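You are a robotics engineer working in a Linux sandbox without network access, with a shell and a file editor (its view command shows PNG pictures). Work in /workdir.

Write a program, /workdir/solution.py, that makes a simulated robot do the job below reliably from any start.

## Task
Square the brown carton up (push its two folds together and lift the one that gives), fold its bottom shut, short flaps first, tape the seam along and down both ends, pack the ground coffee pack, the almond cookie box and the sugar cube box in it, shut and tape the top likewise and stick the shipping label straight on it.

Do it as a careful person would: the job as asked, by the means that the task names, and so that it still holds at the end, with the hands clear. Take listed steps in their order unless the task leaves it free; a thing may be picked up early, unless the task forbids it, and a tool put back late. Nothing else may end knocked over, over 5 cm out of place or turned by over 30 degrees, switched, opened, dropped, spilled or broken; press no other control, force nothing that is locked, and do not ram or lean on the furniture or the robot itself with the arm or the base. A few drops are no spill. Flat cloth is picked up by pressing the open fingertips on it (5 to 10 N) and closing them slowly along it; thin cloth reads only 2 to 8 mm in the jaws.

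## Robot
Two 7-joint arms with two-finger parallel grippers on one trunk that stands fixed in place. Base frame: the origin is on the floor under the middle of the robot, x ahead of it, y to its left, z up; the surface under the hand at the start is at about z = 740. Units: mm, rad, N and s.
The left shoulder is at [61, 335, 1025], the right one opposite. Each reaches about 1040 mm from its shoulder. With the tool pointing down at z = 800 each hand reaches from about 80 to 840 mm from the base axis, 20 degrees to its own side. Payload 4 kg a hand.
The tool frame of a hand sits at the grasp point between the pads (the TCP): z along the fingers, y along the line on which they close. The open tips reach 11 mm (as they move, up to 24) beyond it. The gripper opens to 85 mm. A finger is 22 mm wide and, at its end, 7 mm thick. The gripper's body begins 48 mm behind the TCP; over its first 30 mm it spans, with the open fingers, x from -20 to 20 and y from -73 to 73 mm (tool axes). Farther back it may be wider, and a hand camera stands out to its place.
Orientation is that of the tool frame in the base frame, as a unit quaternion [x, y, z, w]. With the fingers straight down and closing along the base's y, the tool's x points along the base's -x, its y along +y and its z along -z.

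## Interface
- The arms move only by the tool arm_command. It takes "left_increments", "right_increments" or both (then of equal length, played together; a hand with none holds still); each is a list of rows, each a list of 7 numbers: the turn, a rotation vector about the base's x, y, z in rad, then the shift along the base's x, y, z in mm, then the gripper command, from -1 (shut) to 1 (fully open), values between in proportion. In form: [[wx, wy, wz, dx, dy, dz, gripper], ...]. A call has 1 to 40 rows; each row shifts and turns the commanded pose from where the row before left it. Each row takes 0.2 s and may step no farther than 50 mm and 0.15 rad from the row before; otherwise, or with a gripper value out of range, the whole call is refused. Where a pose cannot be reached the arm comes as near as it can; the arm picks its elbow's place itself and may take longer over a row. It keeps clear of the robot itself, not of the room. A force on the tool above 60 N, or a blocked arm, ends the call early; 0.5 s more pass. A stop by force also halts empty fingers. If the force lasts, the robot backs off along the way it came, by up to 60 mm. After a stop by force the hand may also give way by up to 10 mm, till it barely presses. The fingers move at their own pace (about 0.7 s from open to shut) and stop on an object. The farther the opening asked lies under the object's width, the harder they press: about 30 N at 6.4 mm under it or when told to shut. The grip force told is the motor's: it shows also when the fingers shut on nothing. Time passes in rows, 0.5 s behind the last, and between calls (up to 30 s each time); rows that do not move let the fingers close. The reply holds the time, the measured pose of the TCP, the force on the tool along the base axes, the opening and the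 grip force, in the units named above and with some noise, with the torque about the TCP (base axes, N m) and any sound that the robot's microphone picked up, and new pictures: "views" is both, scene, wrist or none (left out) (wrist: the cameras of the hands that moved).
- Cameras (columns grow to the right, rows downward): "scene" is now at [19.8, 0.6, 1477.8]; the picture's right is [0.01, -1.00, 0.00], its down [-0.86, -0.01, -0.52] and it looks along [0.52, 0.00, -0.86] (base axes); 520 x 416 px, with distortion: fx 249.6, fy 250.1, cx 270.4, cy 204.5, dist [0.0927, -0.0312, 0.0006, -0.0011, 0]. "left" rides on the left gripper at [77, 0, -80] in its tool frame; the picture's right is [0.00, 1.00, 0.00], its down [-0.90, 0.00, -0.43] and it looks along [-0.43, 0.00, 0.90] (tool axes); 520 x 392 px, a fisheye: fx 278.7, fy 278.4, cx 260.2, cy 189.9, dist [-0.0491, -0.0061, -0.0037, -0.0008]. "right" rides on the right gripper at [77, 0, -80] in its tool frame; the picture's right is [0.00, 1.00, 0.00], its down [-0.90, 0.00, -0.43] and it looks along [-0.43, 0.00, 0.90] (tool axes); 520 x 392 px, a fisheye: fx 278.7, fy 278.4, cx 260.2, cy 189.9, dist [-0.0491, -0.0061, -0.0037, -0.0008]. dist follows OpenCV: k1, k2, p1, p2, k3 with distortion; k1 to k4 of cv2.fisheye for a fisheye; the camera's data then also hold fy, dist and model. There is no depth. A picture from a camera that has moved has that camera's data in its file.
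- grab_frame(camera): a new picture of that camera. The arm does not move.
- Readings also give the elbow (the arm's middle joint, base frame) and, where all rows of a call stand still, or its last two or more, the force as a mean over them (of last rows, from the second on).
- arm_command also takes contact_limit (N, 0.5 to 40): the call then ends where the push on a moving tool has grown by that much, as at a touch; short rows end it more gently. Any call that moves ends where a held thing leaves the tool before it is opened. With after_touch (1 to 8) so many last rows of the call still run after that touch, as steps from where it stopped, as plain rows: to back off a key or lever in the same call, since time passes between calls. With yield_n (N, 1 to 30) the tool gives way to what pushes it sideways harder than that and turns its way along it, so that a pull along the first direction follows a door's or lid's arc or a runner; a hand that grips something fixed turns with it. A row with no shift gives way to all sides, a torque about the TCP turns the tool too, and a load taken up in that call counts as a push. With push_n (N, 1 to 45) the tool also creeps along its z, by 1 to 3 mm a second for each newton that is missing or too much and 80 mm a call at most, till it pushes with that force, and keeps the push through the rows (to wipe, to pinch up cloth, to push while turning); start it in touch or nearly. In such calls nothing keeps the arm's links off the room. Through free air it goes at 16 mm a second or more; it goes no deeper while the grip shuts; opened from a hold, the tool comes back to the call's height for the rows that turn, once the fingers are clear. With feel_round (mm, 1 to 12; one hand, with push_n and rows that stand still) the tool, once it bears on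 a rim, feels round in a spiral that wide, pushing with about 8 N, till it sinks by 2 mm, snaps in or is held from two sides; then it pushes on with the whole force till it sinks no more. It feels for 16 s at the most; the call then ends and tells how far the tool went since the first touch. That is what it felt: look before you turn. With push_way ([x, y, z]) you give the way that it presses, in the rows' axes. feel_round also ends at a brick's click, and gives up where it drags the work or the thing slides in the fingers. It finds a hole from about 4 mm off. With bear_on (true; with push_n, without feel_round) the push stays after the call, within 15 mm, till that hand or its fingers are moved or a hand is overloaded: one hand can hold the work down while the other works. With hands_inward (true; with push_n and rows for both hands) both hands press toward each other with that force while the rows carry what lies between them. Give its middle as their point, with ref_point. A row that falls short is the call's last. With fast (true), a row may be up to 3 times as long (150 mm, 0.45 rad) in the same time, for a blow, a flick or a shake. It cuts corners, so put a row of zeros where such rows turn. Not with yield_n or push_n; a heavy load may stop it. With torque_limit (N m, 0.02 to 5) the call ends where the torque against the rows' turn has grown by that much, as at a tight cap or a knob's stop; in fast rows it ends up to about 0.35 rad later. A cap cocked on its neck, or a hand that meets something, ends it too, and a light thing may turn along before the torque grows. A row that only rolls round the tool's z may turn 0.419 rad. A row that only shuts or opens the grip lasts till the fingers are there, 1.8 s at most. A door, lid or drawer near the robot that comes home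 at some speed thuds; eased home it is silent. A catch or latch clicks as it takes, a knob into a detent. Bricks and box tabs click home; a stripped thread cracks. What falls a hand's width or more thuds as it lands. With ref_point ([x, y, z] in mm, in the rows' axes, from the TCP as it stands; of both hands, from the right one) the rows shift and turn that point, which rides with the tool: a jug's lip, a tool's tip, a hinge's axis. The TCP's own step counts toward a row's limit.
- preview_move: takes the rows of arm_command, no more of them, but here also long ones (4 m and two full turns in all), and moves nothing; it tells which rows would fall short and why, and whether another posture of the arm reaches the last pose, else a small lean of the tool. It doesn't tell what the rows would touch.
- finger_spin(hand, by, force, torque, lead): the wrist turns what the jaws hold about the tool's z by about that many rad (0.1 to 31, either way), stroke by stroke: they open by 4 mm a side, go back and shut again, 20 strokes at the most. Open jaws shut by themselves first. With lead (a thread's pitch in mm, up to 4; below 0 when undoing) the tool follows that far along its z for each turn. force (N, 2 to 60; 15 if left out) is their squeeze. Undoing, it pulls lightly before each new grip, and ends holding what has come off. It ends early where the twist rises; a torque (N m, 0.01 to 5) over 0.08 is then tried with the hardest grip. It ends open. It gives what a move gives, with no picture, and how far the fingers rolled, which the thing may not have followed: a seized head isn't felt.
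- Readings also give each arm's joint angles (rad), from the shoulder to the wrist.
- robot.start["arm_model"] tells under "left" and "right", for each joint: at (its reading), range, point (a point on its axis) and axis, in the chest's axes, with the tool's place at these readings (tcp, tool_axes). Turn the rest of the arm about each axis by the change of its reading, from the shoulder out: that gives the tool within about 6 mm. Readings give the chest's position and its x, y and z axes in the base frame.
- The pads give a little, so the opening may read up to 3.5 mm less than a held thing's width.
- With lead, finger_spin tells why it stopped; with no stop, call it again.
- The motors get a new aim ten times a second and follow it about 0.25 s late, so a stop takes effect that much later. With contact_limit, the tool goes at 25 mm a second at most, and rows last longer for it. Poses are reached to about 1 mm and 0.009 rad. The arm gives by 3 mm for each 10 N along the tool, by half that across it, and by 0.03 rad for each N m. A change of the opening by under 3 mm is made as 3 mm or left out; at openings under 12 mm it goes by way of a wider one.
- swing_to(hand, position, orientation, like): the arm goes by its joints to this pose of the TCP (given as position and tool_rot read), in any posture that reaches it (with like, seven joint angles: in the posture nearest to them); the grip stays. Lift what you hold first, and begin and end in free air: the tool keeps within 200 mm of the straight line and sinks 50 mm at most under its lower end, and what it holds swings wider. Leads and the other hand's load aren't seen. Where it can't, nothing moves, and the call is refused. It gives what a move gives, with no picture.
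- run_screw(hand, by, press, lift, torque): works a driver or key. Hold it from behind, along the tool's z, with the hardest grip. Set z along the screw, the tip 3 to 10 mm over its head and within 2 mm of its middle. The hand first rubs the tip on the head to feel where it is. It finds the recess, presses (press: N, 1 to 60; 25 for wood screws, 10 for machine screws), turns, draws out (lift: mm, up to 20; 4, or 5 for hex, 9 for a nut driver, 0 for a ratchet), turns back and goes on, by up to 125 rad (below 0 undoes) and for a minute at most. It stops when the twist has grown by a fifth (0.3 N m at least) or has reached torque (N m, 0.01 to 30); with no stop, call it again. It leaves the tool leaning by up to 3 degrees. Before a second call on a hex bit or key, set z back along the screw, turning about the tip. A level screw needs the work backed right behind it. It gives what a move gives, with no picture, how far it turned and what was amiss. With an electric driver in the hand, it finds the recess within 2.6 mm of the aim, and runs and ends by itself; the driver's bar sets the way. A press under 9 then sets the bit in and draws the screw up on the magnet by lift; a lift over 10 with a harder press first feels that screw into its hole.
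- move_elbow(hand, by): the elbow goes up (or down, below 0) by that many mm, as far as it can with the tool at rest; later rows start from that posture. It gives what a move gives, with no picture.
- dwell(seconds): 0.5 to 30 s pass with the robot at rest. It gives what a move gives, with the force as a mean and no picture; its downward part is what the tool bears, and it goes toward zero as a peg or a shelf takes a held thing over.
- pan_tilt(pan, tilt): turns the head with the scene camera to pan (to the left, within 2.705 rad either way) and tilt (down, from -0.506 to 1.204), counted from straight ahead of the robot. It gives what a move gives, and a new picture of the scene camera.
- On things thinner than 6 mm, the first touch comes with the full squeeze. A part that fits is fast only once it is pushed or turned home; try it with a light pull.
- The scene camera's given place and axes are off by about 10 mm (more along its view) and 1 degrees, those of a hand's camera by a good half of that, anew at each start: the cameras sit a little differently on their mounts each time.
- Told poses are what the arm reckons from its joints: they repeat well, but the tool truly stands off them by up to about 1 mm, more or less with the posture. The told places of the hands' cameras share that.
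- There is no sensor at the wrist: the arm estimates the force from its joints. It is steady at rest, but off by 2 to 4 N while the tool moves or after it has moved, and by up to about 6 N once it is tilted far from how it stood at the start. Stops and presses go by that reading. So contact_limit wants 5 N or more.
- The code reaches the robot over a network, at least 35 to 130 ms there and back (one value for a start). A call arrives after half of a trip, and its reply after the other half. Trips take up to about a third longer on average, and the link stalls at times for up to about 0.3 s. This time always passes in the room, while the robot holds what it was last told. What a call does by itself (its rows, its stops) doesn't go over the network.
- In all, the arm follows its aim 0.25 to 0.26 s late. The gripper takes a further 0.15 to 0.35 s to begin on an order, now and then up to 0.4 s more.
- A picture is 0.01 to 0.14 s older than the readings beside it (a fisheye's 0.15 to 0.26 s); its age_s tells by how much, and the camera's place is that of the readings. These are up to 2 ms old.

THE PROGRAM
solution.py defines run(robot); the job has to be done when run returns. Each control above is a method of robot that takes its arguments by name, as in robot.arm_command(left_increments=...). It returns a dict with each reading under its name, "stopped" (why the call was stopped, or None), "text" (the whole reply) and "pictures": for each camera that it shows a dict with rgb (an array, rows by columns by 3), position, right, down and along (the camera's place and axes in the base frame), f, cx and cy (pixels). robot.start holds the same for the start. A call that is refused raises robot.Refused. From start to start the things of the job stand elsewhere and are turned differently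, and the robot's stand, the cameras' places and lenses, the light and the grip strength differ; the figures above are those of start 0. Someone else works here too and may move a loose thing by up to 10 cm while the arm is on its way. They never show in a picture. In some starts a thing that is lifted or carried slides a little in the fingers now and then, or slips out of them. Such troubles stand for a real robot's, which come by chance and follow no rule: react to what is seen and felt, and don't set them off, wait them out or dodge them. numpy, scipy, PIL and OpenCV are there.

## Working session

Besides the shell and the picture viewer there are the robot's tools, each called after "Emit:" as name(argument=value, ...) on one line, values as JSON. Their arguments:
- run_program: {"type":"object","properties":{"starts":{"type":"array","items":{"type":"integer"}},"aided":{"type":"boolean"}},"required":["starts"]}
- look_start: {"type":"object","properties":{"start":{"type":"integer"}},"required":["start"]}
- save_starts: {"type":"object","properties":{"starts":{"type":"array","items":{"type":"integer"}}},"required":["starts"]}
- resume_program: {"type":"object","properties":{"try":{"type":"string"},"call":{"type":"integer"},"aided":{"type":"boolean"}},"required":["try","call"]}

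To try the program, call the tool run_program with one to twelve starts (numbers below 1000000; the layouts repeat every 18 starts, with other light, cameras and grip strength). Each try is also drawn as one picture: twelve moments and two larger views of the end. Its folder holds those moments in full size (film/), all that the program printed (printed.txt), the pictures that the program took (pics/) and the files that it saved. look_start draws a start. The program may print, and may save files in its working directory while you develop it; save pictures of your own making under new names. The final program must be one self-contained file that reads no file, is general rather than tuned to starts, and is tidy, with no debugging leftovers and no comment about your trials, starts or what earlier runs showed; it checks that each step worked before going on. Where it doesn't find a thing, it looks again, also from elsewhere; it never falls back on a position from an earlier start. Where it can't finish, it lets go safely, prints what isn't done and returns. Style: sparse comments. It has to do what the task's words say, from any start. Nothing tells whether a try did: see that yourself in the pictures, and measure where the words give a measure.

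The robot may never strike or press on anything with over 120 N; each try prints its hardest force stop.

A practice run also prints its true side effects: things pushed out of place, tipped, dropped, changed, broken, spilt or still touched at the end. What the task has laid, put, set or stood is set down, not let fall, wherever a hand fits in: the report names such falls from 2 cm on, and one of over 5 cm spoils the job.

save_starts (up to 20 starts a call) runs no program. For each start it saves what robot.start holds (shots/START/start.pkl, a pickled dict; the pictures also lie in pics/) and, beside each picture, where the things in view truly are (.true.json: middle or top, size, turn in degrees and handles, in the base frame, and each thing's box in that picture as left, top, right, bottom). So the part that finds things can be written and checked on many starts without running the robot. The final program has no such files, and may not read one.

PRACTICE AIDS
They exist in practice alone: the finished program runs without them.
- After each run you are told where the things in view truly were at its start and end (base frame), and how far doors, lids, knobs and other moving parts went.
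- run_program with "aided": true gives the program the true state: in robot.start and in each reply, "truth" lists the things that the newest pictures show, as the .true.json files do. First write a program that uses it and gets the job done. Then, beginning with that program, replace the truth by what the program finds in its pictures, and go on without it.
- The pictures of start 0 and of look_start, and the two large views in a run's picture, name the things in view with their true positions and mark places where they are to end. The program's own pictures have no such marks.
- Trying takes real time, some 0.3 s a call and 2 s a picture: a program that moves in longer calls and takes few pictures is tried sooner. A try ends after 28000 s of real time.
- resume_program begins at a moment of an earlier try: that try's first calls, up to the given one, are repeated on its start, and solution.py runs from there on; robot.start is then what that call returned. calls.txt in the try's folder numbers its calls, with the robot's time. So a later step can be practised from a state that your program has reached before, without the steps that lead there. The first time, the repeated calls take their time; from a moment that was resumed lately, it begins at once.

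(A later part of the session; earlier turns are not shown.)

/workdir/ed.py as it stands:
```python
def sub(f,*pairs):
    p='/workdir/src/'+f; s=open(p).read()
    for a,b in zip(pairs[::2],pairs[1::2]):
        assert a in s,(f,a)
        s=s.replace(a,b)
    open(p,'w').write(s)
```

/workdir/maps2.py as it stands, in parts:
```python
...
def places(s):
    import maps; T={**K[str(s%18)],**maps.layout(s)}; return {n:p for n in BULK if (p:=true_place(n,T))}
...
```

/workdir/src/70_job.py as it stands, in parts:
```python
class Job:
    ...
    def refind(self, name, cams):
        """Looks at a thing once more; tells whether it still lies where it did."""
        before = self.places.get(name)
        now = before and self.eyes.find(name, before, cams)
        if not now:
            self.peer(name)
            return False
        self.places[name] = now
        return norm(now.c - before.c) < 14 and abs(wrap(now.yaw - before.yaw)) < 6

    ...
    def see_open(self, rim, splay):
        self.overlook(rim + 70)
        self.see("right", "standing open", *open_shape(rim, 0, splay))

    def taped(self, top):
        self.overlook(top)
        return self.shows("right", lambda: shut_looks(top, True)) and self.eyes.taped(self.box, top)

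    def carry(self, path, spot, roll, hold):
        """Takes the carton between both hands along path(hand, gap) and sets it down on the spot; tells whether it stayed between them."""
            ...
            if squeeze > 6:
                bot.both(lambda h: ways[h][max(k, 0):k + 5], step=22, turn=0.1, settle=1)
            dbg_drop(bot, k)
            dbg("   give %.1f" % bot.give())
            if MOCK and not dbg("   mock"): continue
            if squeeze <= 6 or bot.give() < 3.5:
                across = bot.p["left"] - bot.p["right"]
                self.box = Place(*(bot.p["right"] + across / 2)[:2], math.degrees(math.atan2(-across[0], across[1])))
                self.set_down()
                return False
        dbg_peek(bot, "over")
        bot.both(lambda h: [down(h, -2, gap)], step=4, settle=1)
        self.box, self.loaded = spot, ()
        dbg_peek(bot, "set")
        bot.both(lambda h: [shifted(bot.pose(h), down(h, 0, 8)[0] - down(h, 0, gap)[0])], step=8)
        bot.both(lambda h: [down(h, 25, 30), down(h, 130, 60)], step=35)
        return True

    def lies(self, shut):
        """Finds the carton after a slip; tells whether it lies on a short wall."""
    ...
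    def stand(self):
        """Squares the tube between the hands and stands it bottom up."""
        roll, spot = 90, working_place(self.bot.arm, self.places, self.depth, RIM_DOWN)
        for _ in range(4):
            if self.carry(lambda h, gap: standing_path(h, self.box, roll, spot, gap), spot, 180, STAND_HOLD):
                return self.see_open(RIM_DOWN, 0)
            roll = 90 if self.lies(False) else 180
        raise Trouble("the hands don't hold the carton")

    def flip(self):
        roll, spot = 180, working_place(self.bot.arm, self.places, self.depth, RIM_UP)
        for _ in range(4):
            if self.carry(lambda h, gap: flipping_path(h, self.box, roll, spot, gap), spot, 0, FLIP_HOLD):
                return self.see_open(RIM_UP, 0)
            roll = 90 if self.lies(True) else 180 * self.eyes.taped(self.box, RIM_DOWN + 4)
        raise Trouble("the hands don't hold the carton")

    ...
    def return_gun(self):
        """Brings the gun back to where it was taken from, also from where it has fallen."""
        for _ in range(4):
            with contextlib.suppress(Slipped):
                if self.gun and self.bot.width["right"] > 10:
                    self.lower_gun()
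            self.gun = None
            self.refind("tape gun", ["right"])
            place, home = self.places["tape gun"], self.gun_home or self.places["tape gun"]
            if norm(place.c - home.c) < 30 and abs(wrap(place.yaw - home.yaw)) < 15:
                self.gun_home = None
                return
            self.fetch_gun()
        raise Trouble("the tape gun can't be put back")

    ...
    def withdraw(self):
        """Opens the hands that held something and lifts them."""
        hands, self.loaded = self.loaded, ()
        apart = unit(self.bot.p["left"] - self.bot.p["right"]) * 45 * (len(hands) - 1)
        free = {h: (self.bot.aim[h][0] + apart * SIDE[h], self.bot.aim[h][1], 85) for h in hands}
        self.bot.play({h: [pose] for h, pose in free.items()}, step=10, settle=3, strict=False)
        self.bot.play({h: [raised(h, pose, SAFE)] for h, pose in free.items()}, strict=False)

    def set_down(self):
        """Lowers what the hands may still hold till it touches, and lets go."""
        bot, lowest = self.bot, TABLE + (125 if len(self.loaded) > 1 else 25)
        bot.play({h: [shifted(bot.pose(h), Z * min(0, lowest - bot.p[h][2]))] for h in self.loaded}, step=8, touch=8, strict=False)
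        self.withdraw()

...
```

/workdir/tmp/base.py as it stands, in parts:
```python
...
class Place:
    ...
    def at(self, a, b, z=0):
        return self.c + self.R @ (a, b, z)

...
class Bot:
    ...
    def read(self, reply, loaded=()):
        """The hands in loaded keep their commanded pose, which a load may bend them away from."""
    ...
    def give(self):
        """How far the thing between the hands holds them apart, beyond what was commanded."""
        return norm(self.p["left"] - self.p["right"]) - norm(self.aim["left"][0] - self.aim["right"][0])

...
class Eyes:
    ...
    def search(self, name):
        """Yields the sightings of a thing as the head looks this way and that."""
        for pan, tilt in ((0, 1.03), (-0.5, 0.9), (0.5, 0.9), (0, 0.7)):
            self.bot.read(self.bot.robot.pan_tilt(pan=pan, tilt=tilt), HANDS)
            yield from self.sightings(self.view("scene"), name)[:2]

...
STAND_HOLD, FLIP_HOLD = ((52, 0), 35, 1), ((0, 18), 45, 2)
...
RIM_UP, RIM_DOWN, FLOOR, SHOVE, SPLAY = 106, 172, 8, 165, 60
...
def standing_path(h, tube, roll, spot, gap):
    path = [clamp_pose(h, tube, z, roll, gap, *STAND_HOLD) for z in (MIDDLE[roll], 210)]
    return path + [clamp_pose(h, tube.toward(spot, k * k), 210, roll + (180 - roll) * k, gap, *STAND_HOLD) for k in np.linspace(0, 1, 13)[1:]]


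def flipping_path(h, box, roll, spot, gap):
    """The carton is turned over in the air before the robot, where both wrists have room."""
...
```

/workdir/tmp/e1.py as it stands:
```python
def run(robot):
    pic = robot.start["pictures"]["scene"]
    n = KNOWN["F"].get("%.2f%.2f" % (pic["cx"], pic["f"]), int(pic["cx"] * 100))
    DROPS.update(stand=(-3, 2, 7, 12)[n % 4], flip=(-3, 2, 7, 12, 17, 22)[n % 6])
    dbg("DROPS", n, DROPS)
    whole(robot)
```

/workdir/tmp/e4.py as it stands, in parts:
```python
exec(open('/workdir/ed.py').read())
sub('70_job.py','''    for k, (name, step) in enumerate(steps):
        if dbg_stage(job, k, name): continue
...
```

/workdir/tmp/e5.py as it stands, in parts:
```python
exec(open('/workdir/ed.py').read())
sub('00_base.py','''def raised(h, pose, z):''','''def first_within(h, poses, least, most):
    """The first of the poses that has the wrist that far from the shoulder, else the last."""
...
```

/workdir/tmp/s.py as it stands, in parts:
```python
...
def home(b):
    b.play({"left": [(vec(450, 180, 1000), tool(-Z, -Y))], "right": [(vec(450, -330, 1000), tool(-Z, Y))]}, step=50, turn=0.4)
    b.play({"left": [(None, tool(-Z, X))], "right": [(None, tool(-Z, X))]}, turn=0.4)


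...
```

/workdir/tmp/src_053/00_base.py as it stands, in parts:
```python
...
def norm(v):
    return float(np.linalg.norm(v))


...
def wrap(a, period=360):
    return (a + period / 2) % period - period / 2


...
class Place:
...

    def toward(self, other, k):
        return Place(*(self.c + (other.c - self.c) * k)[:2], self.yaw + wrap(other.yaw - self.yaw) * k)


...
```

```bash
cd /workdir && awk '/^== 2/,/^== 3/' runs/060_start2/log.txt | grep -v "^        q" | cut -c1-200 | head -70; awk '/^== 5/,/^== 6/' runs/060_start15/log.txt | grep -v "^        q" | cut -c1-200 | head -70
```

```text
== 2 standing it bottom up  call 53 t=119 box 410 3 -0.6
   try 420 -90 40 cost 20 ease 0.04
   try 430 -110 37 cost 29 ease 0.04
   try 440 -130 33 cost 49 ease 0.16
   posture left 0.02 -> 0.10 [-1.11  1.53 -1.5   2.08 -0.12  0.61  0.14]
#54 carry:1700 t=121 |l 428,263,1031 F0,-1,-1 w85 |r 376,-7,1090 F-0,-1,-1 w85
#55 carry:1700 t=124 |l 429,263,1030 F-0,-0,-0 w85 |r 408,-134,1030 F0,-1,-1 w60
#56 carry:1700 t=127 |l 412,141,1029 F-0,-1,0 w60 |r 408,-135,1030 F0,-1,-2 w60
#57 carry:1700 t=129 |l 411,141,1030 F1,-1,0 w60 |r 408,-135,1030 F-0,-1,-2 w60
#58 carry:1700 t=130 |l 411,142,956 F-0,-2,1 w60 |r 408,-134,955 F-2,-1,-1 w60
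#59 carry:1701 t=132 |l 411,119,896 F-0,-0,1 w60 |r 408,-112,896 F0,-2,-2 w60
#60 carry:1704 t=134 |l 413,96,897 F-1,12,3 w61 |r 411,-89,896 F-1,-15,-1 w62
   squeeze 12.9 at -6
#61 carry:1712 t=136 |l 413,96,1002 F1,12,-0 w62 |r 410,-89,1002 F-1,-14,-2 w62
   give 10.8
#62 carry:1712 t=138 |l 433,76,996 F-1,16,-0 w62 |r 453,-112,996 F1,-17,-2 w62
   give 14.6
#63 carry:1712 t=141 |l 438,13,974 F-7,16,-1 w62 |r 514,-160,975 F7,-17,-2 w62
#64 carry:1713 t=142 |l 435,22,976 F1,-1,-1 w60 |r 514,-164,976 F0,-1,-1 w58 STOP row 3 (left hand): the held thing left the tool; the commanded pose is now the measured one
#65 carry:1713 t=143 |l 434,22,975 F1,-1,-1 w60 |r 514,-164,976 F0,-0,-1 w61
#66 carry:1713 t=145 |l 440,7,975 F-2,4,0 w60 |r 508,-151,975 F2,-5,-1 w61
   T dropped at 7 c=390,-30,869 yaw=-158.0 tilt=91 bb=9 bt=0 bw=76 fb=8 ft=0 lb=0 lt=0 lw=104 rb=1 rw=104
   give 4.1
#68 carry:1712 t=148 |l 434,-31,887 F-6,5,2 w62 |r 533,-175,889 F5,-6,3 w62
   give 6.4
   T over c=378,-88,861 yaw=-147.0 tilt=90 bb=1 bt=-0 bw=69 fb=1 ft=-0 lb=-0 lt=0 lw=111 rw=111
#70 carry:1722 t=150 |l 436,-31,873 F-2,3,3 w62 |r 531,-174,874 F2,-4,1 w60
   T set c=377,-87,861 yaw=-148.0 tilt=90 bb=1 bt=-1 bw=68 fb=1 ft=1 lb=-0 lt=0 lw=112 rw=112
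#72 carry:1725 t=151 |l 427,-14,872 F1,-2,1 w59 |r 541,-189,872 F-1,1,-3 w60
#73 carry:1726 t=153 |l 398,29,1004 F0,-1,-1 w59 |r 568,-232,1004 F0,0,-3 w60
   posture left 0.05 -> 0.39 [-0.34  0.76 -1.5   1.62  0.76  1.49 -1.21]
#74 see_open:1687 t=154 |l 398,29,1091 F-0,-0,-0 w59 |r 568,-232,1004 F-0,-0,-2 w60
#75 see_open:1687 t=163 |l 430,140,1090 F-1,-1,-0 w59 |r 568,-232,1004 F-0,-1,-2 w60
#76 see_open:1687 t=167 |l 430,140,1090 F-1,-1,-0 w59 |r 410,-148,1123 F1,-2,-1 w85
#77 see_open:1687 t=168 |l 430,140,1004 F0,-0,1 w85 |r 410,-149,1123 F0,-2,-1 w85
   mount right [5.34 6.56 3.25 0.   0.   0.29] [0.08 0.09]
   carton q 0.64 moved -5.4 -2.1 7.9 [-3. -2.  1. -2.  2.] ERR 7.9 -0.7 0.0
   T seen c=383,-85,861 yaw=-139.0 tilt=90 bb=1 bw=87 fb=1 ft=1 lb=-0 lt=0 lw=93 rb=-0 rw=93
== 3 folding the bottom  call 78 t=168 box 437 -135 41.0
== 5 turning the carton over  call 147 t=281 box 483 -205 15.9
   try 490 -220 17 cost 7 ease 0.32
#148 carry:1700 t=286 |l 444,-70,920 F0,0,4 w60 |r 520,-340,919 F0,-2,1 w60
#149 carry:1701 t=288 |l 451,-93,860 F1,1,3 w60 |r 515,-319,860 F1,-1,-0 w60
#150 carry:1704 t=292 |l 461,-117,859 F-5,23,8 w62 |r 510,-299,862 F4,-25,3 w52
   squeeze 23.5 at -6
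#151 carry:1712 t=294 |l 462,-116,949 F-3,21,0 w61 |r 510,-296,954 F4,-22,-0 w62
   give 25.9
#152 carry:1712 t=297 |l 457,-58,971 F2,18,5 w60 |r 476,-244,972 F-1,-20,-2 w62
   give 20.4
#153 carry:1712 t=300 |l 463,-38,982 F2,21,8 w61 |r 472,-224,980 F1,-24,-3 w62
   give 19.8
#154 carry:1712 t=303 |l 471,-37,996 F-1,19,6 w61 |r 481,-223,994 F0,-22,-1 w62
#155 carry:1713 t=304 |l 466,-29,995 F1,-1,4 w59 |r 478,-230,995 F0,-2,2 w50 heard=thud STOP row 3 (right hand): the held thing left the tool; the commanded pose is now the measured one
#156 carry:1713 t=305 |l 467,-29,995 F1,-2,3 w59 |r 478,-229,994 F-0,-2,2 w60 heard=thud
#157 carry:1713 t=306 |l 468,-46,994 F2,1,4 w59 |r 477,-212,994 F-1,-2,3 w60
   T dropped at 12 c=286,-17,769 yaw=-3.0 tilt=92 bb=90 bt=0 bw=92 fb=90 ft=1 lb=90 rb=90 rt=-0 rw=88
   give -1.0
#159 set_down:2155 t=312 |l 468,-46,865 F1,1,5 w59 |r 477,-212,865 F-0,-2,2 w60
#160 withdraw:2149 t=314 |l 465,-1,866 F2,-1,4 w85 |r 479,-257,865 F0,-2,2 w85
#161 withdraw:2150 t=316 |l 466,-1,1031 F2,-1,3 w85 |r 479,-257,1030 F-1,-3,1 w85
#162 lies:1732 t=319 |l 429,141,1032 F0,-1,0 w85 |r 438,-131,1112 F1,-0,0 w85
   fallen [('0.54 291 -28 -46', True), ('0.48 274 -91 4', False)]
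   carton q 0.54 moved -175.0 110.3 -49.5 [] ERR 9.1 61.3 -43.4
   T seen c=283,-17,766 yaw=-3.0 tilt=91 bb=90 bt=0 bw=92 fb=90 ft=1 rb=90 rt=-0 rw=88
#164 lies:1732 t=321 |l 430,141,1032 F-1,1,2 w85 |r 437,-131,1191 F1,-1,2 w85
   fallen [('0.45 288 -102 9', True), ('0.52 284 -92 5', False)]
   carton q 0.52 moved -185.7 46.4 2.0 [] ERR 5.1 -3.3 8.0
   T seen c=283,-17,766 yaw=-3.0 tilt=91 bb=90 bt=0 bw=92 fb=90 ft=1 rb=90 rt=-0 rw=88
FAILED the carton has slipped and can't be taken up again | run:2183 flip:1753 lies:1737
   T failed c=283,-17,766 yaw=-3.0 tilt=91 bb=90 bt=0 bw=92 fb=90 ft=1 rb=90 rt=-0 rw=88
   T failed c=283,-17,766 yaw=-3.0 tilt=91 bb=90 bt=0 bw=92 fb=90 ft=1 lb=90 rt=-0 rw=88
   T failed c=283,-17,766 yaw=-3.0 tilt=91 bb=90 bt=0 bw=92 fb=90 ft=1 lb=90 rt=-0 rw=88
#169 let_go:2164 t=323 |l 430,142,1090 F0,-0,0 w85 |r 437,-131,1191 F1,-0,1 w85
#170 let_go:2164 t=324 |l 430,141,1090 F1,-1,0 w85 |r 437,-131,1191 F1,-0,1 w85
#171 let_go:2167 t=327 |l 450,381,1060 F1,-2,0 w85 |r 449,-500,1060 F1,-0,-0 w85
   T end c=282,-17,765 yaw=-3.0 tilt=91 
```

```bash
cd /workdir && awk '/^== 2/,/^== 3/' runs/060_start4/log.txt | grep -v "^        q" | cut -c1-200 | sed -n 8,48p
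```

```text
#57 carry:1700 t=124 |l 390,63,1030 F1,-0,1 w60 |r 419,-212,1030 F2,1,-1 w60
#58 carry:1700 t=132 |l 390,63,1030 F2,0,1 w60 |r 419,-212,1030 F2,1,0 w60
#59 carry:1700 t=133 |l 390,62,955 F1,-0,-0 w60 |r 418,-211,956 F2,-0,1 w60
#60 carry:1701 t=135 |l 392,40,896 F1,0,0 w60 |r 417,-189,896 F1,-0,-0 w60
#61 carry:1704 t=137 |l 398,19,897 F0,15,3 w62 |r 415,-168,896 F1,-17,1 w62
   squeeze 15.5 at -6
#62 carry:1712 t=139 |l 398,19,1002 F1,14,1 w62 |r 416,-167,1001 F-0,-14,-0 w62
#63 carry:1713 t=140 |l 393,29,1003 F1,1,1 w60 |r 416,-178,1002 F2,-0,0 w60 heard=thud STOP row 3 (left hand): the held thing left the tool; the commanded pose is now the measured one
#64 carry:1713 t=141 |l 393,29,1002 F1,-1,1 w60 |r 415,-178,1001 F2,-0,-0 w60
#65 carry:1713 t=143 |l 395,12,1002 F1,0,2 w60 |r 414,-161,1002 F2,-1,0 w60
   T dropped at -3 c=379,4,842 yaw=-76.0 tilt=82 bb=-0 bt=-0 bw=98 fb=0 ft=0 lb=0 lt=0 lw=82 rb=1 rw=82
   give 0.6
#67 set_down:2155 t=144 |l 395,12,989 F0,-0,2 w60 |r 414,-162,986 F2,-0,-1 w60 STOP row 4 (left hand): touch
#68 withdraw:2149 t=147 |l 391,57,989 F1,-0,-0 w85 |r 418,-206,985 F1,-1,1 w85
#69 withdraw:2150 t=147 |l 391,57,1030 F1,1,2 w85 |r 418,-206,1030 F2,0,-0 w85
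   posture right 0.13 -> 0.23 [-0.27  0.4  -1.5   1.55  0.58  1.48 -1.13]
#70 lies:1732 t=148 |l 390,57,1029 F0,1,1 w85 |r 418,-206,1030 F2,0,-1 w85
#71 lies:1732 t=152 |l 430,195,1030 F0,-0,0 w85 |r 418,-206,1030 F2,1,-0 w85
#72 lies:1732 t=155 |l 430,195,1029 F0,0,-0 w85 |r 369,-78,1111 F1,1,-0 w85
#73 lies:1732 t=157 |l 430,195,1029 F-0,1,-0 w85 |r 370,-78,1111 F-0,0,0 w85
#74 lies:1732 t=158 |l 430,195,1029 F-0,0,-0 w85 |r 370,-78,1112 F1,1,0 w85
   fallen [('0.80 383 -32 11', True), ('-1.64 399 -248 24', False)]
   carton q 0.80 moved -17.3 44.3 4.7 [] ERR 62.5 67.7 0.7
   T seen c=376,30,835 yaw=-80.0 tilt=68 bb=-0 bt=-0 bw=112 fb=0 ft=0 lb=0 lt=0 lw=68
   posture left -1.00 -> -1.00 None
   posture right -0.12 -> 0.44 [-1.02  1.26 -1.2   1.9  -0.47  1.04  0.52]
#76 carry:1700 t=159 |l 430,195,1030 F-0,1,0 w85 |r 370,-78,1112 F1,1,0 w85
#77 carry:1700 t=162 |l 430,195,1030 F0,0,2 w85 |r 408,-167,1030 F1,-1,0 w60
#78 carry:1700 t=165 |l 430,195,1030 F0,0,2 w85 |r 408,-168,1030 F1,-1,0 w60
#79 carry:1700 t=168 |l 357,104,1031 F1,-1,2 w60 |r 408,-168,1030 F1,-1,0 w60
#80 carry:1700 t=169 |l 356,104,956 F1,-1,2 w60 |r 407,-168,956 F2,-0,0 w60
#81 carry:1701 t=171 |l 361,80,897 F1,-1,2 w60 |r 404,-145,896 F1,0,0 w60
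#82 carry:1704 t=173 |l 366,59,900 F-3,17,13 w63 |r 403,-125,897 F6,-17,3 w63
   squeeze 18.0 at -6
#83 carry:1712 t=175 |l 367,56,947 F0,4,-0 w60 |r 402,-121,949 F1,-3,0 w59 STOP row 4 (right hand): the held thing left the tool; the commanded pose is now the measured one
#84 carry:1712 t=176 |l 366,56,1001 F-2,10,-2 w61 |r 400,-121,1002 F3,-10,1 w61
   give 5.9
#85 carry:1712 t=179 |l 372,54,1001 F-2,7,-0 w61 |r 409,-122,1002 F2,-6,0 w60
   SHORT left hand : row 3 (row 3: joint 4 at its end (1 is at the shoulder); short by 2.0 mm and 0.052 rad)
FAILED a pose is out of reach | run:2183 stand:1743 carry:1712 both:529 play:521
   T failed c=371,31,928 yaw=-143.0 tilt=85 bb=-0 bt=-0 bw=83 fb=0 ft=0 lb=0 lt=0 lw=97 rb=1 rw=97
```

```bash
cd /workdir && python3 - <<'E'
exec(open('/workdir/ed.py').read())
sub('00_base.py','''    def toward(self, other, k):''','''    def near(self, other, most, turn):
        return norm(other.c - self.c) < most and abs(wrap(other.yaw - self.yaw)) < turn

    def toward(self, other, k):''')
sub('70_job.py','''norm(now.c - before.c) < 14 and abs(wrap(now.yaw - before.yaw)) < 6''','''now.near(before, 14, 6)''',
'''            place, home = self.places["tape gun"], self.gun_home or self.places["tape gun"]
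            if norm(place.c - home.c) < 30 and abs(wrap(place.yaw - home.yaw)) < 15:
''','''            if not self.gun_home or self.places["tape gun"].near(self.gun_home, 30, 15):
''',
'''                self.set_down()
                return False
''','''                if bot.give() < 1.5:
                    self.withdraw()
                else:
                    self.set_down()
                return False
''',
'''            if self.carry(lambda h, gap: standing_path(h, self.box, roll, spot, gap), spot, 180, STAND_HOLD):
                return self.see_open(RIM_DOWN, 0)
            roll = 90 if self.lies(False) else 180
''','''            if not self.carry(lambda h, gap: standing_path(h, self.box, roll, spot, gap), spot, 180, STAND_HOLD):
                roll = 90 if self.lies(False) else 180
                continue
            self.see_open(RIM_DOWN, 0)
            if self.box.near(spot, 25, 5) or roll == 180:
                return
            roll = 180
''',
'''            if self.carry(lambda h, gap: flipping_path(h, self.box, roll, spot, gap), spot, 0, FLIP_HOLD):
                return self.see_open(RIM_UP, 0)
            roll = 90 if self.lies(True) else 180 * self.eyes.taped(self.box, RIM_DOWN + 4)
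''','''            if not self.carry(lambda h, gap: flipping_path(h, self.box, roll, spot, gap), spot, 0, FLIP_HOLD):
                roll = 90 if self.lies(True) else 180 * self.eyes.taped(self.box, RIM_DOWN + 4)
                continue
            self.see_open(RIM_UP, 0)
            if self.box.near(spot, 25, 5) or roll == 0:
                return
            roll = 0
''')
E
sed -n 1,60p src/60_plan.py; grep -n "for y\| y " src/60_plan.py | head; grep -h -A1 -E "^== (2|5)" runs/053_start*/log.txt | grep try | awk '{print $2,$3,$4}' | head -0
python3 - <<'E'
import glob,re
for f in sorted(glob.glob('/workdir/runs/05[3]_start*/log.txt')):
    L=open(f).read()
    out=[]
    for a,b in ((2,3),(5,6)):
        m=re.search(r'== %d .*?== %d [^\n]*box (\S+) (\S+) (\S+)'%(a,b),L,re.S)
        tr=re.findall(r'try (\S+) (\S+) (\S+) cost \S+ ease (\S+)',m[0])
        t=tr[-1] if float(tr[-1][3])>=0.15 else max(tr,key=lambda t:float(t[3]))
        out.append([round(float(m[i+1])-float(t[i]),1) for i in range(3)])
    print(f[-20:],out)
E
```

```text
def first_easy(arms, ranked, paths, enough=0.2, tries=14):
    """The first of the ranked (cost, place) whose paths the arms manage well, else the best of them."""
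    top, choice = -9.0, None
    for cost, place in ranked[:tries]:
        ease = 9.0
        for h, path in paths(place):
            ease = min(ease, arms[h].best(path)[0], (STRETCH - max(norm(wrist(h, pose)) for pose in path)) / 100)
            if ease <= top:
                break
        dbg("   try %.0f %.0f %.0f cost %.0f ease %.2f" % (*place.c[:2], place.yaw, cost, ease))
        if ease > top:
            top, choice = ease, place
        if ease > enough:
            break
    if choice is None:
        raise Trouble("there is no room to work in")
    return choice


def spaced(ranked):
    """The ranked places without those that lie close to a better one."""
    out = []
    for cost, place in sorted(ranked, key=lambda r: r[0]):
        if all(norm(place.c - p.c) + 4 * abs(place.yaw - p.yaw) > 28 for _, p in out):
            out.append((cost, place))
        if len(out) == 60:
            break
    return out


def squaring_place(arms, places):
    """Where the flat carton has to lie so that both hands fit at its folds."""
    flat = places["flat carton"]
    room, depth = Room({k: v for k, v in places.items() if k != "flat carton"}), ground(places)
    zero = Place(0, 0, 0)
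    poses = [lifter_pose(zero, 0, 207), blocker_pose(zero, 17, 7), *opening_paths(zero)["right"][6:20:3]]
    hands = zero.local(np.vstack([hand_points(p) for p in poses]))
    hands = hands[hands[:, 2] < 90]
    rim, walls = np.vstack([outline(-100, 241, -121, 121, 5), filled(-60, 200, -80, 80, 5, 45)]), block(-60, 200, -45, 45, 0, 0)
    centre = flat.at(70, 0)
    options = [flat] + [Place(centre[0] + dx, centre[1] + dy, yaw).moved(-70, 0)
                        for dx in range(-240, 181, 20) for dy in range(-90, 91, 10) for yaw in range(-120, -59, 6)]
    ranked = []
    for group in (options[i:i + 200] for i in range(0, len(options), 200)):
        fingers, edges = (room.gap(np.array([o.put(points) for o in group])) for points in (hands, rim))
        inside = depth(np.array([o.put(walls) for o in group])).min(-1)
        for o, f, e, d in zip(group, fingers, edges, inside):
            x, y, _ = o.at(70, 0)
            cost = 4 * max(0, 14 - f) + 20 * max(0, 4 - f) + 3 * max(0, -d) + 0.05 * abs(wrap(o.yaw + 88))**1.7 + 0.3 * max(0, 380 - x)
            cost += 0.8 * max(0, norm((o.at(140 - SHOVE, 0) - (61, 335, TABLE))) - 700)
            if o is not flat:
                cost += 15 + 5 * max(0, 10 - e) + 0.08 * norm(o.at(70, 0) - centre) + 0.1 * abs(wrap(o.yaw - flat.yaw))
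            ranked.append((cost, o))
    least = min(4, room.gap(flat.put(rim))) - 6
    ranked = spaced((cost + 6 * max(0, least - room.gap(np.vstack([slide_place(flat, o, k).put(rim) for k in np.linspace(0, 1, 9)]))), o)
                    for cost, o in sorted(ranked, key=lambda r: r[0])[:250])

    def paths(o):
44:                        for dx in range(-240, 181, 20) for dy in range(-90, 91, 10) for yaw in range(-120, -59, 6)]
84:    for x, y in itertools.product(range(420, 611, 10), range(-330, -89, 10)):
90:        cost += 4 * max(0, 85 - depth(o.c)) + 0.15 * math.hypot(x - 485, y + 205) + 0.5 * max(0, math.hypot(x - 61, y - 335) - 715)
053_start270/log.txt [[2.0, 0.0, -2.4], [-31.0, -9.0, -5.5]]
053_start271/log.txt [[2.0, 1.0, 0.3], [3.0, -1.0, 2.4]]
053_start272/log.txt [[1.0, -2.0, 0.9], [3.0, -4.0, 0.7]]
053_start273/log.txt [[2.0, -2.0, 0.2], [3.0, -2.0, 0.6]]
053_start274/log.txt [[2.0, -3.0, -0.2], [1.0, -6.0, 0.7]]
053_start276/log.txt [[2.0, -2.0, -0.5], [4.0, 1.0, -0.1]]
053_start278/log.txt [[1.0, -1.0, -0.1], [0.0, -2.0, -0.3]]
053_start280/log.txt [[1.0, -3.0, 0.3], [2.0, -4.0, 1.0]]
053_start281/log.txt [[0.0, -2.0, -0.5], [2.0, -2.0, -1.1]]
053_start282/log.txt [[2.0, 1.0, -0.2], [6.0, 0.0, -0.5]]
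053_start286/log.txt [[4.0, -1.0, 0.7], [3.0, -4.0, 0.8]]
053_start287/log.txt [[-2.0, -4.0, -0.2], [4.0, -1.0, 0.6]]
```

```bash
cd /workdir && python3 - <<'E'
exec(open('/workdir/ed.py').read())
sub('60_plan.py','''    for cost, place in ranked[:tries]:''','''    for _, place in ranked[:tries]:''','''cost %.0f ease %.2f" % (*place.c[:2], place.yaw, cost, ease))''','''cost %.0f ease %.2f" % (*place.c[:2], place.yaw, _, ease))''',
'''            x, y, _ = o.at(70, 0)
            cost = 4 * max(0, 14 - f) + 20 * max(0, 4 - f) + 3 * max(0, -d) + 0.05 * abs(wrap(o.yaw + 88))**1.7 + 0.3 * max(0, 380 - x)''',
'''            cost = 4 * max(0, 14 - f) + 20 * max(0, 4 - f) + 3 * max(0, -d) + 0.05 * abs(wrap(o.yaw + 88))**1.7 + 0.3 * max(0, 380 - o.at(70, 0)[0])''')
E
python3 exp.py tmp/e1.py until=6
```

```text
2204 lines
```

Emit:
run_program(starts=[2,4,8,10], aided=true)

```text
start 2: the program ran to its end; ended at 218 s after 102 calls; force stops 0; side effects: none; picture: runs/061_start2/film.png
truly, at the start (base frame, mm): brown carton middle [356.0, -51.0, 742.0], turned -92.0 degrees; ground coffee pack middle [312.0, 165.0, 760.0], turned 90.0 degrees; brown carton inside top [311.0, -50.0, 813.0], turned -92.0 degrees; almond cookie box middle [316.0, 297.0, 759.0], turned -21.0 degrees; sugar cube box middle [431.0, 173.0, 755.0], turned -70.0 degrees; shipping label middle [552.0, 194.0, 815.0], turned -81.0 degrees; carton leaflet middle [702.0, -136.0, 873.0], turned -93.0 degrees; red napkin middle [552.0, 421.0, 748.0], its own corners [[522.0, 548.0, 741.0], [591.0, 366.0, 754.0], [569.0, 468.0, 755.0], [680.0, 415.0, 749.0]], 36% lying open; brown carton back top flap middle [437.0, -194.0, 751.0], turned to 0.0 degrees (shut 90.0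, open 0.0); brown carton front top flap middle [442.0, -54.0, 742.0], turned to 0.0 degrees (shut 90.0, open 0.0); brown carton left top flap middle [439.0, -24.0, 748.0], turned to 0.0 degrees (shut 90.0, open 0.0); label feeder middle [582.0, 199.0, 777.0], turned -81.0 degrees; brown carton back wall middle [351.0, -191.0, 751.0], turned to 178.0 degrees (shut 90.0, open 0.0); brown carton left wall middle [357.0, -21.0, 748.0], turned to 2.0 degrees (shut 90.0, open 0.0); red tape gun middle [378.0, -360.0, 769.0], turned 0.0 degrees; brown carton back bottom flap middle [265.0, -188.0, 751.0], turned to 0.0 degrees (shut 90.0, open 0.0)
truly, at the end (base frame, mm): brown carton middle [383.0, -34.0, 861.0], turned -150.0 degrees; ground coffee pack middle [295.0, 166.0, 760.0], turned 74.0 degrees; brown carton inside top [419.0, -96.0, 906.0], turned -150.0 degrees; almond cookie box middle [316.0, 297.0, 759.0], turned -21.0 degrees; sugar cube box middle [431.0, 173.0, 755.0], turned -70.0 degrees; shipping label middle [552.0, 194.0, 815.0], turned -81.0 degrees; red tape gun middle [378.0, -360.0, 769.0], turned 0.0 degrees; red napkin middle [552.0, 421.0, 748.0], its own corners [[522.0, 548.0, 741.0], [591.0, 366.0, 754.0], [569.0, 468.0, 755.0], [680.0, 415.0, 749.0]], 36% lying open; label feeder middle [582.0, 199.0, 777.0], turned -81.0 degrees; brown carton back bottom flap middle [460.0, -154.0, 948.0], turned to 1.5 degrees (shut 90.0, open 0.0); brown carton right bottom flap middle [333.0, -145.0, 944.0], turned to -0.1 degrees (shut 90.0, open 0.0); brown carton back wall middle [460.0, -155.0, 861.0], turned to 87.2 degrees (shut 90.0, open 0.0); brown carton right wall middle [333.0, -145.0, 861.0], turned to 92.8 degrees (shut 90.0, open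 0.0); brown carton front bottom flap middle [383.0, -34.0, 948.0], turned to 1.5 degrees (shut 90.0, open 0.0); brown carton left bottom flap middle [510.0, -44.0, 944.0], turned to -0.3 degrees (shut 90.0, open 0.0); brown carton back top flap middle [460.0, -155.0, 775.0], turned to 0.5 degrees (shut 90.0, open 0.0)
truly, parts that move: brown carton back top flap turns from 90 (shut) to 0 (open) degrees: 0 at the start, 0 to 1.5 on the way, 0.5 at the end; brown carton front top flap turns from 90 (shut) to 0 (open) degrees: 0 at the start, 0 to 1.1 on the way, 1.1 at the end; brown carton left top flap turns from 90 (shut) to 0 (open) degrees: 0 at the start, 0 to 0 on the way, 0 at the end; brown carton back wall turns from 90 (shut) to 0 (open) degrees: 178 at the start, 51 to 178 on the way, 87.2 at the end; brown carton left wall turns from 90 (shut) to 0 (open) degrees: 2 at the start, 2 to 129 on the way, 92.8 at the end; brown carton back bottom flap turns from 90 (shut) to 0 (open) degrees: 0 at the start, 0 to 8.3 on the way, 1.5 at the end; brown carton left bottom flap turns from 90 (shut) to 0 (open) degrees: 0 at the start, -0.3 to 0 on the way, -0.3 at the end; brown carton front bottom flap turns from 90 (shut) to 0 (open) degrees: 0 at the start, -0.1 to 7.7 on the way, 1.5 at the end
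Stopped: a pose is out of reach. Not done: standing it bottom up, folding the bottom, taping the bottom, turning the carton over, opening the top, packing, folding the top, taping the top, labelling.

start 4: the program ran to its end; ended at 425 s after 212 calls; force stops 0; side effects: none; picture: runs/061_start4/film.png
truly, at the start (base frame, mm): brown carton middle [401.0, -117.0, 742.0], turned -80.0 degrees; ground coffee pack middle [268.0, 71.0, 760.0], turned 168.0 degrees; brown carton inside top [357.0, -125.0, 813.0], turned -80.0 degrees; almond cookie box middle [273.0, 234.0, 759.0], turned 123.0 degrees; sugar cube box middle [446.0, 121.0, 755.0], turned -172.0 degrees; shipping label middle [545.0, 132.0, 815.0], turned -78.0 degrees; label feeder middle [575.0, 138.0, 777.0], turned -78.0 degrees; red napkin middle [553.0, 371.0, 748.0], its own corners [[522.0, 498.0, 741.0], [591.0, 316.0, 754.0], [569.0, 418.0, 755.0], [680.0, 365.0, 749.0]], 36% lying open; brown carton back wall middle [426.0, -255.0, 751.0], turned to 178.0 degrees (shut 90.0, open 0.0); brown carton left wall middle [396.0, -87.0, 748.0], turned to 2.0 degrees (shut 90.0, open 0.0); brown carton left top flap middle [477.0, -73.0, 748.0], turned to 0.0 degrees (shut 90.0, open 0.0); brown carton back top flap middle [511.0, -239.0, 751.0], turned to 0.0 degrees (shut 90.0, open 0.0); brown carton front top flap middle [486.0, -102.0, 742.0], turned to 0.0 degrees (shut 90.0, open 0.0); brown carton left bottom flap middle [315.0, -102.0, 748.0], turned to 0.0 degrees (shut 90.0, open 0.0); brown carton back bottom flap middle [341.0, -270.0, 751.0], turned to 0.0 degrees (shut 90.0, open 0.0); brown carton front bottom flap middle [316.0, -132.0, 742.0],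 turned to 0.0 degrees (shut 90.0, open 0.0)
truly, at the end (base frame, mm): brown carton middle [450.0, -125.0, 792.0], turned 21.0 degrees; ground coffee pack middle [268.0, 71.0, 760.0], turned 168.0 degrees; brown carton inside top [476.0, -192.0, 748.0], turned 21.0 degrees; almond cookie box middle [273.0, 234.0, 759.0], turned 123.0 degrees; sugar cube box middle [446.0, 121.0, 755.0], turned -172.0 degrees; shipping label middle [545.0, 132.0, 815.0], turned -78.0 degrees; brown carton left top flap middle [384.0, -227.0, 875.0], turned to 0.2 degrees (shut 90.0, open 0.0); brown carton front top flap middle [450.0, -124.0, 879.0], turned to -1.0 degrees (shut 90.0, open 0.0); brown carton back top flap middle [507.0, -256.0, 879.0], turned to 1.1 degrees (shut 90.0, open 0.0); brown carton right top flap middle [574.0, -154.0, 875.0], turned to 0.0 degrees (shut 90.0, open 0.0); brown carton left wall middle [384.0, -228.0, 792.0], turned to 87.5 degrees (shut 90.0, open 0.0); label feeder middle [575.0, 138.0, 777.0], turned -78.0 degrees; brown carton back wall middle [507.0, -257.0, 792.0], turned to 92.5 degrees (shut 90.0, open 0.0); brown carton right wall middle [574.0, -154.0, 792.0], turned to 87.5 degrees (shut 90.0, open 0.0); brown carton left bottom flap middle [417.0, -213.0, 746.0], turned to 89.8 degrees (shut 90.0, open 0.0); brown carton front bottom flap middle [463.0, -158.0, 742.0], turned to 90.1 degrees (shut 90.0, open 0.0)
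truly, parts that move: brown carton back wall turns from 90 (shut) to 0 (open) degrees: 178 at the start, 51.3 to 178 on the way, 92.5 at the end; brown carton left wall turns from 90 (shut) to 0 (open) degrees: 2 at the start, 2 to 128.7 on the way, 87.5 at the end; brown carton left top flap turns from 90 (shut) to 0 (open) degrees: 0 at the start, 0 to 0.2 on the way, 0.2 at the end; brown carton back top flap turns from 90 (shut) to 0 (open) degrees: 0 at the start, -1 to 11.1 on the way, 1.1 at the end; brown carton front top flap turns from 90 (shut) to 0 (open) degrees: 0 at the start, -2.3 to 13.6 on the way, -1 at the end; brown carton left bottom flap turns from 90 (shut) to 0 (open) degrees: 0 at the start, 0 to 112.1 on the way, 89.8 at the end; brown carton back bottom flap turns from 90 (shut) to 0 (open) degrees: 0 at the start, -28.7 to 90.3 on the way, 90 at the end; brown carton front bottom flap turns from 90 (shut) to 0 (open) degrees: 0 at the start, -49.2 to 90.3 on the way, 90.1 at the end

start 8: the program ran to its end; ended at 464 s after 232 calls; force stops 0; side effects: none; picture: runs/061_start8/film.png
truly, at the start (base frame, mm): brown carton middle [636.0, -215.0, 742.0], turned -79.0 degrees; ground coffee pack middle [421.0, 8.0, 760.0], turned -88.0 degrees; brown carton inside top [592.0, -224.0, 813.0], turned -79.0 degrees; almond cookie box middle [393.0, -197.0, 759.0], turned 33.0 degrees; sugar cube box middle [568.0, 13.0, 755.0], turned -75.0 degrees; shipping label middle [706.0, -26.0, 815.0], turned -90.0 degrees; label feeder middle [736.0, -26.0, 777.0], turned -90.0 degrees; red napkin middle [702.0, 221.0, 748.0], its own corners [[672.0, 348.0, 741.0], [741.0, 166.0, 754.0], [719.0, 268.0, 755.0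], [830.0, 215.0, 749.0]], 36% lying open; brown carton back bottom flap middle [578.0, -369.0, 751.0], turned to 0.0 degrees (shut 90.0, open 0.0); brown carton front bottom flap middle [551.0, -232.0, 742.0], turned to 0.0 degrees (shut 90.0, open 0.0); brown carton left bottom flap middle [549.0, -201.0, 748.0], turned to 0.0 degrees (shut 90.0, open 0.0); brown carton left wall middle [630.0, -186.0, 748.0], turned to 2.0 degrees (shut 90.0, open 0.0); brown carton back wall middle [663.0, -352.0, 751.0], turned to 178.0 degrees (shut 90.0, open 0.0); brown carton left top flap middle [711.0, -170.0, 748.0], turned to 0.0 degrees (shut 90.0, open 0.0); red tape gun middle [531.0, -554.0, 769.0], turned 3.0 degrees; brown carton front top flap middle [721.0, -199.0, 742.0], turned to 0.0 degrees (shut 90.0, open 0.0)
truly, at the end (base frame, mm): brown carton middle [470.0, -150.0, 792.0], turned 14.0 degrees; ground coffee pack middle [421.0, 7.0, 760.0], turned -88.0 degrees; brown carton inside top [488.0, -220.0, 748.0], turned 14.0 degrees; almond cookie box middle [481.0, 140.0, 759.0], turned 0.0 degrees; sugar cube box middle [568.0, 13.0, 755.0], turned -75.0 degrees; shipping label middle [706.0, -26.0, 815.0], turned -90.0 degrees; brown carton left top flap middle [392.0, -244.0, 875.0], turned to 0.4 degrees (shut 90.0, open 0.0); brown carton back top flap middle [511.0, -287.0, 879.0], turned to 1.3 degrees (shut 90.0, open 0.0); brown carton front top flap middle [470.0, -150.0, 879.0], turned to -0.6 degrees (shut 90.0, open 0.0); brown carton right top flap middle [589.0, -193.0, 875.0], turned to 1.2 degrees (shut 90.0, open 0.0); brown carton left wall middle [392.0, -244.0, 792.0], turned to 87.5 degrees (shut 90.0, open 0.0); brown carton back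 wall middle [512.0, -288.0, 793.0], turned to 92.5 degrees (shut 90.0, open 0.0); brown carton right wall middle [589.0, -194.0, 792.0], turned to 87.5 degrees (shut 90.0, open 0.0); brown carton left bottom flap middle [426.0, -234.0, 746.0], turned to 89.8 degrees (shut 90.0, open 0.0); brown carton front bottom flap middle [479.0, -185.0, 742.0], turned to 90.1 degrees (shut 90.0, open 0.0); brown carton back bottom flap middle [503.0, -253.0, 742.0], turned to 89.9 degrees (shut 90.0, open 0.0)
truly, parts that move: brown carton back bottom flap turns from 90 (shut) to 0 (open) degrees: 0 at the start, -37.7 to 90.3 on the way, 89.9 at the end; brown carton front bottom flap turns from 90 (shut) to 0 (open) degrees: 0 at the start, -42.4 to 90.3 on the way, 90.1 at the end; brown carton left bottom flap turns from 90 (shut) to 0 (open) degrees: 0 at the start, 0 to 111.3 on the way, 89.8 at the end; brown carton left wall turns from 90 (shut) to 0 (open) degrees: 2 at the start, 2 to 128.6 on the way, 87.5 at the end; brown carton back wall turns from 90 (shut) to 0 (open) degrees: 178 at the start, 51.4 to 178 on the way, 92.5 at the end; brown carton left top flap turns from 90 (shut) to 0 (open) degrees: 0 at the start, 0 to 0.5 on the way, 0.4 at the end; brown carton front top flap turns from 90 (shut) to 0 (open) degrees: 0 at the start, -1.8 to 8.8 on the way, -0.6 at the end; brown carton back top flap turns from 90 (shut) to 0 (open) degrees: 0 at the start, -0.8 to 11.2 on the way, 1.3 at the end

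start 10: the program ran to its end; ended at 416 s after 204 calls; force stops 0; side effects: none; picture: runs/061_start10/film.png
truly, at the start (base frame, mm): brown carton middle [522.0, -122.0, 742.0], turned -4.0 degrees; ground coffee pack middle [367.0, 84.0, 760.0], turned 14.0 degrees; brown carton inside top [519.0, -167.0, 813.0], turned -4.0 degrees; almond cookie box middle [379.0, 203.0, 759.0], turned 20.0 degrees; sugar cube box middle [504.0, 125.0, 755.0], turned -86.0 degrees; shipping label middle [664.0, 119.0, 815.0], turned -97.0 degrees; brown carton left wall middle [492.0, -120.0, 748.0], turned to 2.0 degrees (shut 90.0, open 0.0); brown carton left bottom flap middle [487.0, -202.0, 748.0], turned to 0.0 degrees (shut 90.0, open 0.0); brown carton front bottom flap middle [517.0, -208.0, 742.0], turned to 0.0 degrees (shut 90.0, open 0.0); brown carton left top flap middle [497.0, -38.0, 748.0], turned to 0.0 degrees (shut 90.0, open 0.0); brown carton front top flap middle [528.0, -36.0, 742.0], turned to 0.0 degrees (shut 90.0, open 0.0); label feeder middle [694.0, 116.0, 777.0], turned -97.0 degrees; brown carton back wall middle [662.0, -131.0, 751.0], turned to 178.0 degrees (shut 90.0, open 0.0); brown carton back bottom flap middle [656.0, -217.0, 751.0], turned to 0.0 degrees (shut 90.0, open 0.0); red tape gun middle [484.0, -420.0, 769.0], turned 26.0 degrees; brown carton back top flap middle [667.0, -45.0, 751.0], turned to 0.0 degrees (shut 90.0, open 0.0)
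truly, at the end (base frame, mm): brown carton middle [437.0, -86.0, 792.0], turned 27.0 degrees; ground coffee pack middle [367.0, 84.0, 760.0], turned 14.0 degrees; brown carton inside top [469.0, -150.0, 748.0], turned 27.0 degrees; almond cookie box middle [379.0, 203.0, 759.0], turned 20.0 degrees; sugar cube box middle [504.0, 125.0, 755.0], turned -86.0 degrees; shipping label middle [664.0, 119.0, 815.0], turned -97.0 degrees; brown carton left top flap middle [381.0, -195.0, 875.0], turned to 0.3 degrees (shut 90.0, open 0.0); brown carton front top flap middle [436.0, -86.0, 879.0], turned to -0.5 degrees (shut 90.0, open 0.0); brown carton back top flap middle [506.0, -212.0, 879.0], turned to 0.8 degrees (shut 90.0, open 0.0); brown carton right top flap middle [562.0, -103.0, 875.0], turned to -0.1 degrees (shut 90.0, open 0.0); brown carton left wall middle [381.0, -196.0, 793.0], turned to 87.9 degrees (shut 90.0, open 0.0); brown carton back wall middle [506.0, -212.0, 793.0], turned to 92.1 degrees (shut 90.0, open 0.0); brown carton right wall middle [562.0, -103.0, 793.0], turned to 87.9 degrees (shut 90.0, open 0.0); brown carton left bottom flap middle [412.0, -178.0, 746.0], turned to 89.8 degrees (shut 90.0, open 0.0); brown carton front bottom flap middle [453.0, -118.0, 742.0], turned to 90.1 degrees (shut 90.0, open 0.0); brown carton back bottom flap middle [490.0, -180.0, 742.0], turned to 89.9 degrees (shut 90.0, open 0.0)
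truly, parts that move: brown carton left wall turns from 90 (shut) to 0 (open) degrees: 2 at the start, 2 to 129.2 on the way, 87.9 at the end; brown carton left bottom flap turns from 90 (shut) to 0 (open) degrees: 0 at the start, -0.7 to 111.5 on the way, 89.8 at the end; brown carton front bottom flap turns from 90 (shut) to 0 (open) degrees: 0 at the start, -49.8 to 90.3 on the way, 90.1 at the end; brown carton left top flap turns from 90 (shut) to 0 (open) degrees: 0 at the start, 0 to 0.4 on the way, 0.3 at the end; brown carton front top flap turns from 90 (shut) to 0 (open) degrees: 0 at the start, -2.6 to 7.3 on the way, -0.5 at the end; brown carton back wall turns from 90 (shut) to 0 (open) degrees: 178 at the start, 50.8 to 178 on the way, 92.1 at the end; brown carton back bottom flap turns from 90 (shut) to 0 (open) degrees: 0 at the start, -31.3 to 90.3 on the way, 89.9 at the end; brown carton back top flap turns from 90 (shut) to 0 (open) degrees: 0 at the start, -0.4 to 7.8 on the way, 0.8 at the end
```

```bash
cd /workdir && for s in 2 4 8 10; do echo "=== $s"; grep -E "DROPS|^== [2356]|give|squeeze|fallen|dropped|FAILED|SHORT" runs/061_start$s/log.txt | cut -c1-160 | awk '/give/{printf "%s ", $2; next} {print}' ; done
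```

```text
=== 2
DROPS 2 {'stand': 7, 'flip': 7}
11.7 == 2 standing it bottom up  call 71 t=157 box 410 6 -2.1
   squeeze 12.3 at -6
10.9 14.4    T dropped at 7 c=388,-30,866 yaw=-159.0 tilt=91 bb=8 bt=1 bw=75 fb=8 ft=0 lb=-0 lt=0 lw=105 rb=0 rw=105
3.1    fallen [('0.51 416 -104 27', True), ('0.86 427 -86 29', False)]
   SHORT left hand : row 2 (row 2: joint 4 at its end (1 is at the shoulder); short by 30.0 mm and 0.0 rad)
FAILED a pose is out of reach | run:2195 stand:1748 carry:1703 both:532 play:524
=== 4
DROPS 4 {'stand': -3, 'flip': 17}
9.6 == 2 standing it bottom up  call 53 t=115 box 404 -75 6.6
   squeeze 12.4 at -6
   T dropped at -3 c=392,7,842 yaw=-81.0 tilt=82 bb=-0 bt=-0 bw=98 fb=0 ft=0 lb=0 lt=0 lw=82 rb=-0 rw=82
-0.3    fallen [('0.91 402 -66 9', True), ('-1.65 446 -251 39', False)]
   squeeze 12.4 at -6
9.5 14.2 20.4 21.4 == 3 folding the bottom  call 97 t=205 box 490 -213 18.2
== 5 turning the carton over  call 170 t=340 box 488 -214 17.1
   squeeze 23.9 at -6
26.7 21.1 20.6 20.4    T dropped at 17 c=367,-108,792 yaw=14.0 tilt=90 bb=90 bt=1 bw=92 fb=90 ft=-1 lt=0 lw=88 rb=90 rt=0 rw=88
0.2    fallen [('0.74 368 -180 16', True), ('0.86 389 -176 14', False)]
   squeeze 26.7 at -6
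26.8 27.4 27.3 27.2 27.0 27.0 == 6 opening the top  call 211 t=425 box 480 -193 21.5
=== 8
DROPS 8 {'stand': -3, 'flip': 7}
9.4 == 2 standing it bottom up  call 63 t=137 box 552 -181 -5.9
   squeeze 8.8 at -6
   T dropped at -3 c=517,-84,842 yaw=-94.0 tilt=82 bb=-0 bt=-0 bw=98 fb=0 ft=0 lb=0 lt=0 lw=82 rw=82
1.6    fallen [('0.81 508 -130 -1', True), ('-1.61 581 -336 -61', False)]
   squeeze 12.8 at -6
7.6 10.3 15.3 15.9    squeeze 18.8 at -6
21.1 21.0 20.7 21.1 == 3 folding the bottom  call 111 t=232 box 490 -214 18.0
== 5 turning the carton over  call 188 t=373 box 485 -217 16.1
   squeeze 22.9 at -6
27.1 21.4    T dropped at 7 c=453,-61,843 yaw=-92.0 tilt=87 bb=90 bt=1 bw=93 fb=90 lb=90 lt=0 lw=87 rb=90 rw=87
4.2 -0.1    fallen [('0.85 453 -131 3', True), ('0.81 479 -129 3', False)]
   squeeze 21.2 at -6
21.2 20.6 21.0 22.4 25.9 26.7 == 6 opening the top  call 231 t=464 box 489 -223 14.4
=== 10
DROPS 10 {'stand': 7, 'flip': 17}
10.6 == 2 standing it bottom up  call 50 t=114 box 531 -64 20.0
   squeeze 10.1 at -6
9.9 14.2    T dropped at 7 c=460,-100,861 yaw=-159.0 tilt=90 bb=8 bt=1 bw=79 fb=8 ft=-0 lb=-0 lt=0 lw=101 rb=0 rw=101
3.5 6.7    squeeze 17.8 at -6
20.2 20.5 20.4 20.4 == 3 folding the bottom  call 91 t=200 box 491 -201 18.6
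== 5 turning the carton over  call 166 t=340 box 483 -206 15.3
   squeeze 23.8 at -6
26.4 20.9 20.3 20.2    T dropped at 17 c=381,-53,792 yaw=14.0 tilt=90 bb=90 bt=1 bw=92 fb=90 ft=-0 lt=0 lw=88 rb=90 rt=-0 rw=88
-0.1    fallen [('0.76 379 -121 15', True), ('0.86 399 -118 14', False)]
   squeeze 29.4 at -6
26.2 26.4 26.7 26.8 26.5 25.9 == 6 opening the top  call 203 t=416 box 473 -152 26.7
```

```bash
cd /workdir && python3 mk.py final && cp solution.py tmp/final_v2.py && rm -rf tmp/src_062 && cp -r src tmp/src_062 && python3 -m pyflakes solution.py 2>/dev/null; python3 - <<'E'
import ast,builtins
s=open('/workdir/solution.py').read(); t=ast.parse(s)
defs={n.name for n in ast.walk(t) if isinstance(n,(ast.FunctionDef,ast.ClassDef))}
stores={n.id for n in ast.walk(t) if isinstance(n,ast.Name) and isinstance(n.ctx,ast.Store)}
args={a.arg for n in ast.walk(t) if isinstance(n,ast.arguments) for a in n.args+n.kwonlyargs+[x for x in (n.vararg,n.kwarg) if x]}
imps={(a.asname or a.name) for n in ast.walk(t) if isinstance(n,(ast.Import,ast.ImportFrom)) for a in n.names}
exc={n.name for n in ast.walk(t) if isinstance(n,ast.ExceptHandler)}
loads={n.id for n in ast.walk(t) if isinstance(n,ast.Name) and isinstance(n.ctx,ast.Load)}
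attrs={n.attr for n in ast.walk(t) if isinstance(n,ast.Attribute)}
print('undefined',loads-defs-stores-args-imps-exc-set(dir(builtins)))
print('unused',(defs|stores|imps)-loads-attrs)
for f in ast.walk(t):
    if isinstance(f,ast.FunctionDef):
        st={n.id for n in ast.walk(f) if isinstance(n,ast.Name) and isinstance(n.ctx,ast.Store)}|{a.arg for a in f.args.args}
        ld={n.id for n in ast.walk(f) if isinstance(n,ast.Name) and isinstance(n.ctx,ast.Load)}
        if st-ld-{'_','self'}: print(f.name,st-ld-{'_','self'})
E
grep -n "dbg\|MOCK\|DROPS\|truth" solution.py
```

```text
1915 lines
undefined set()
unused {'_', 'run', '__init__'}
```

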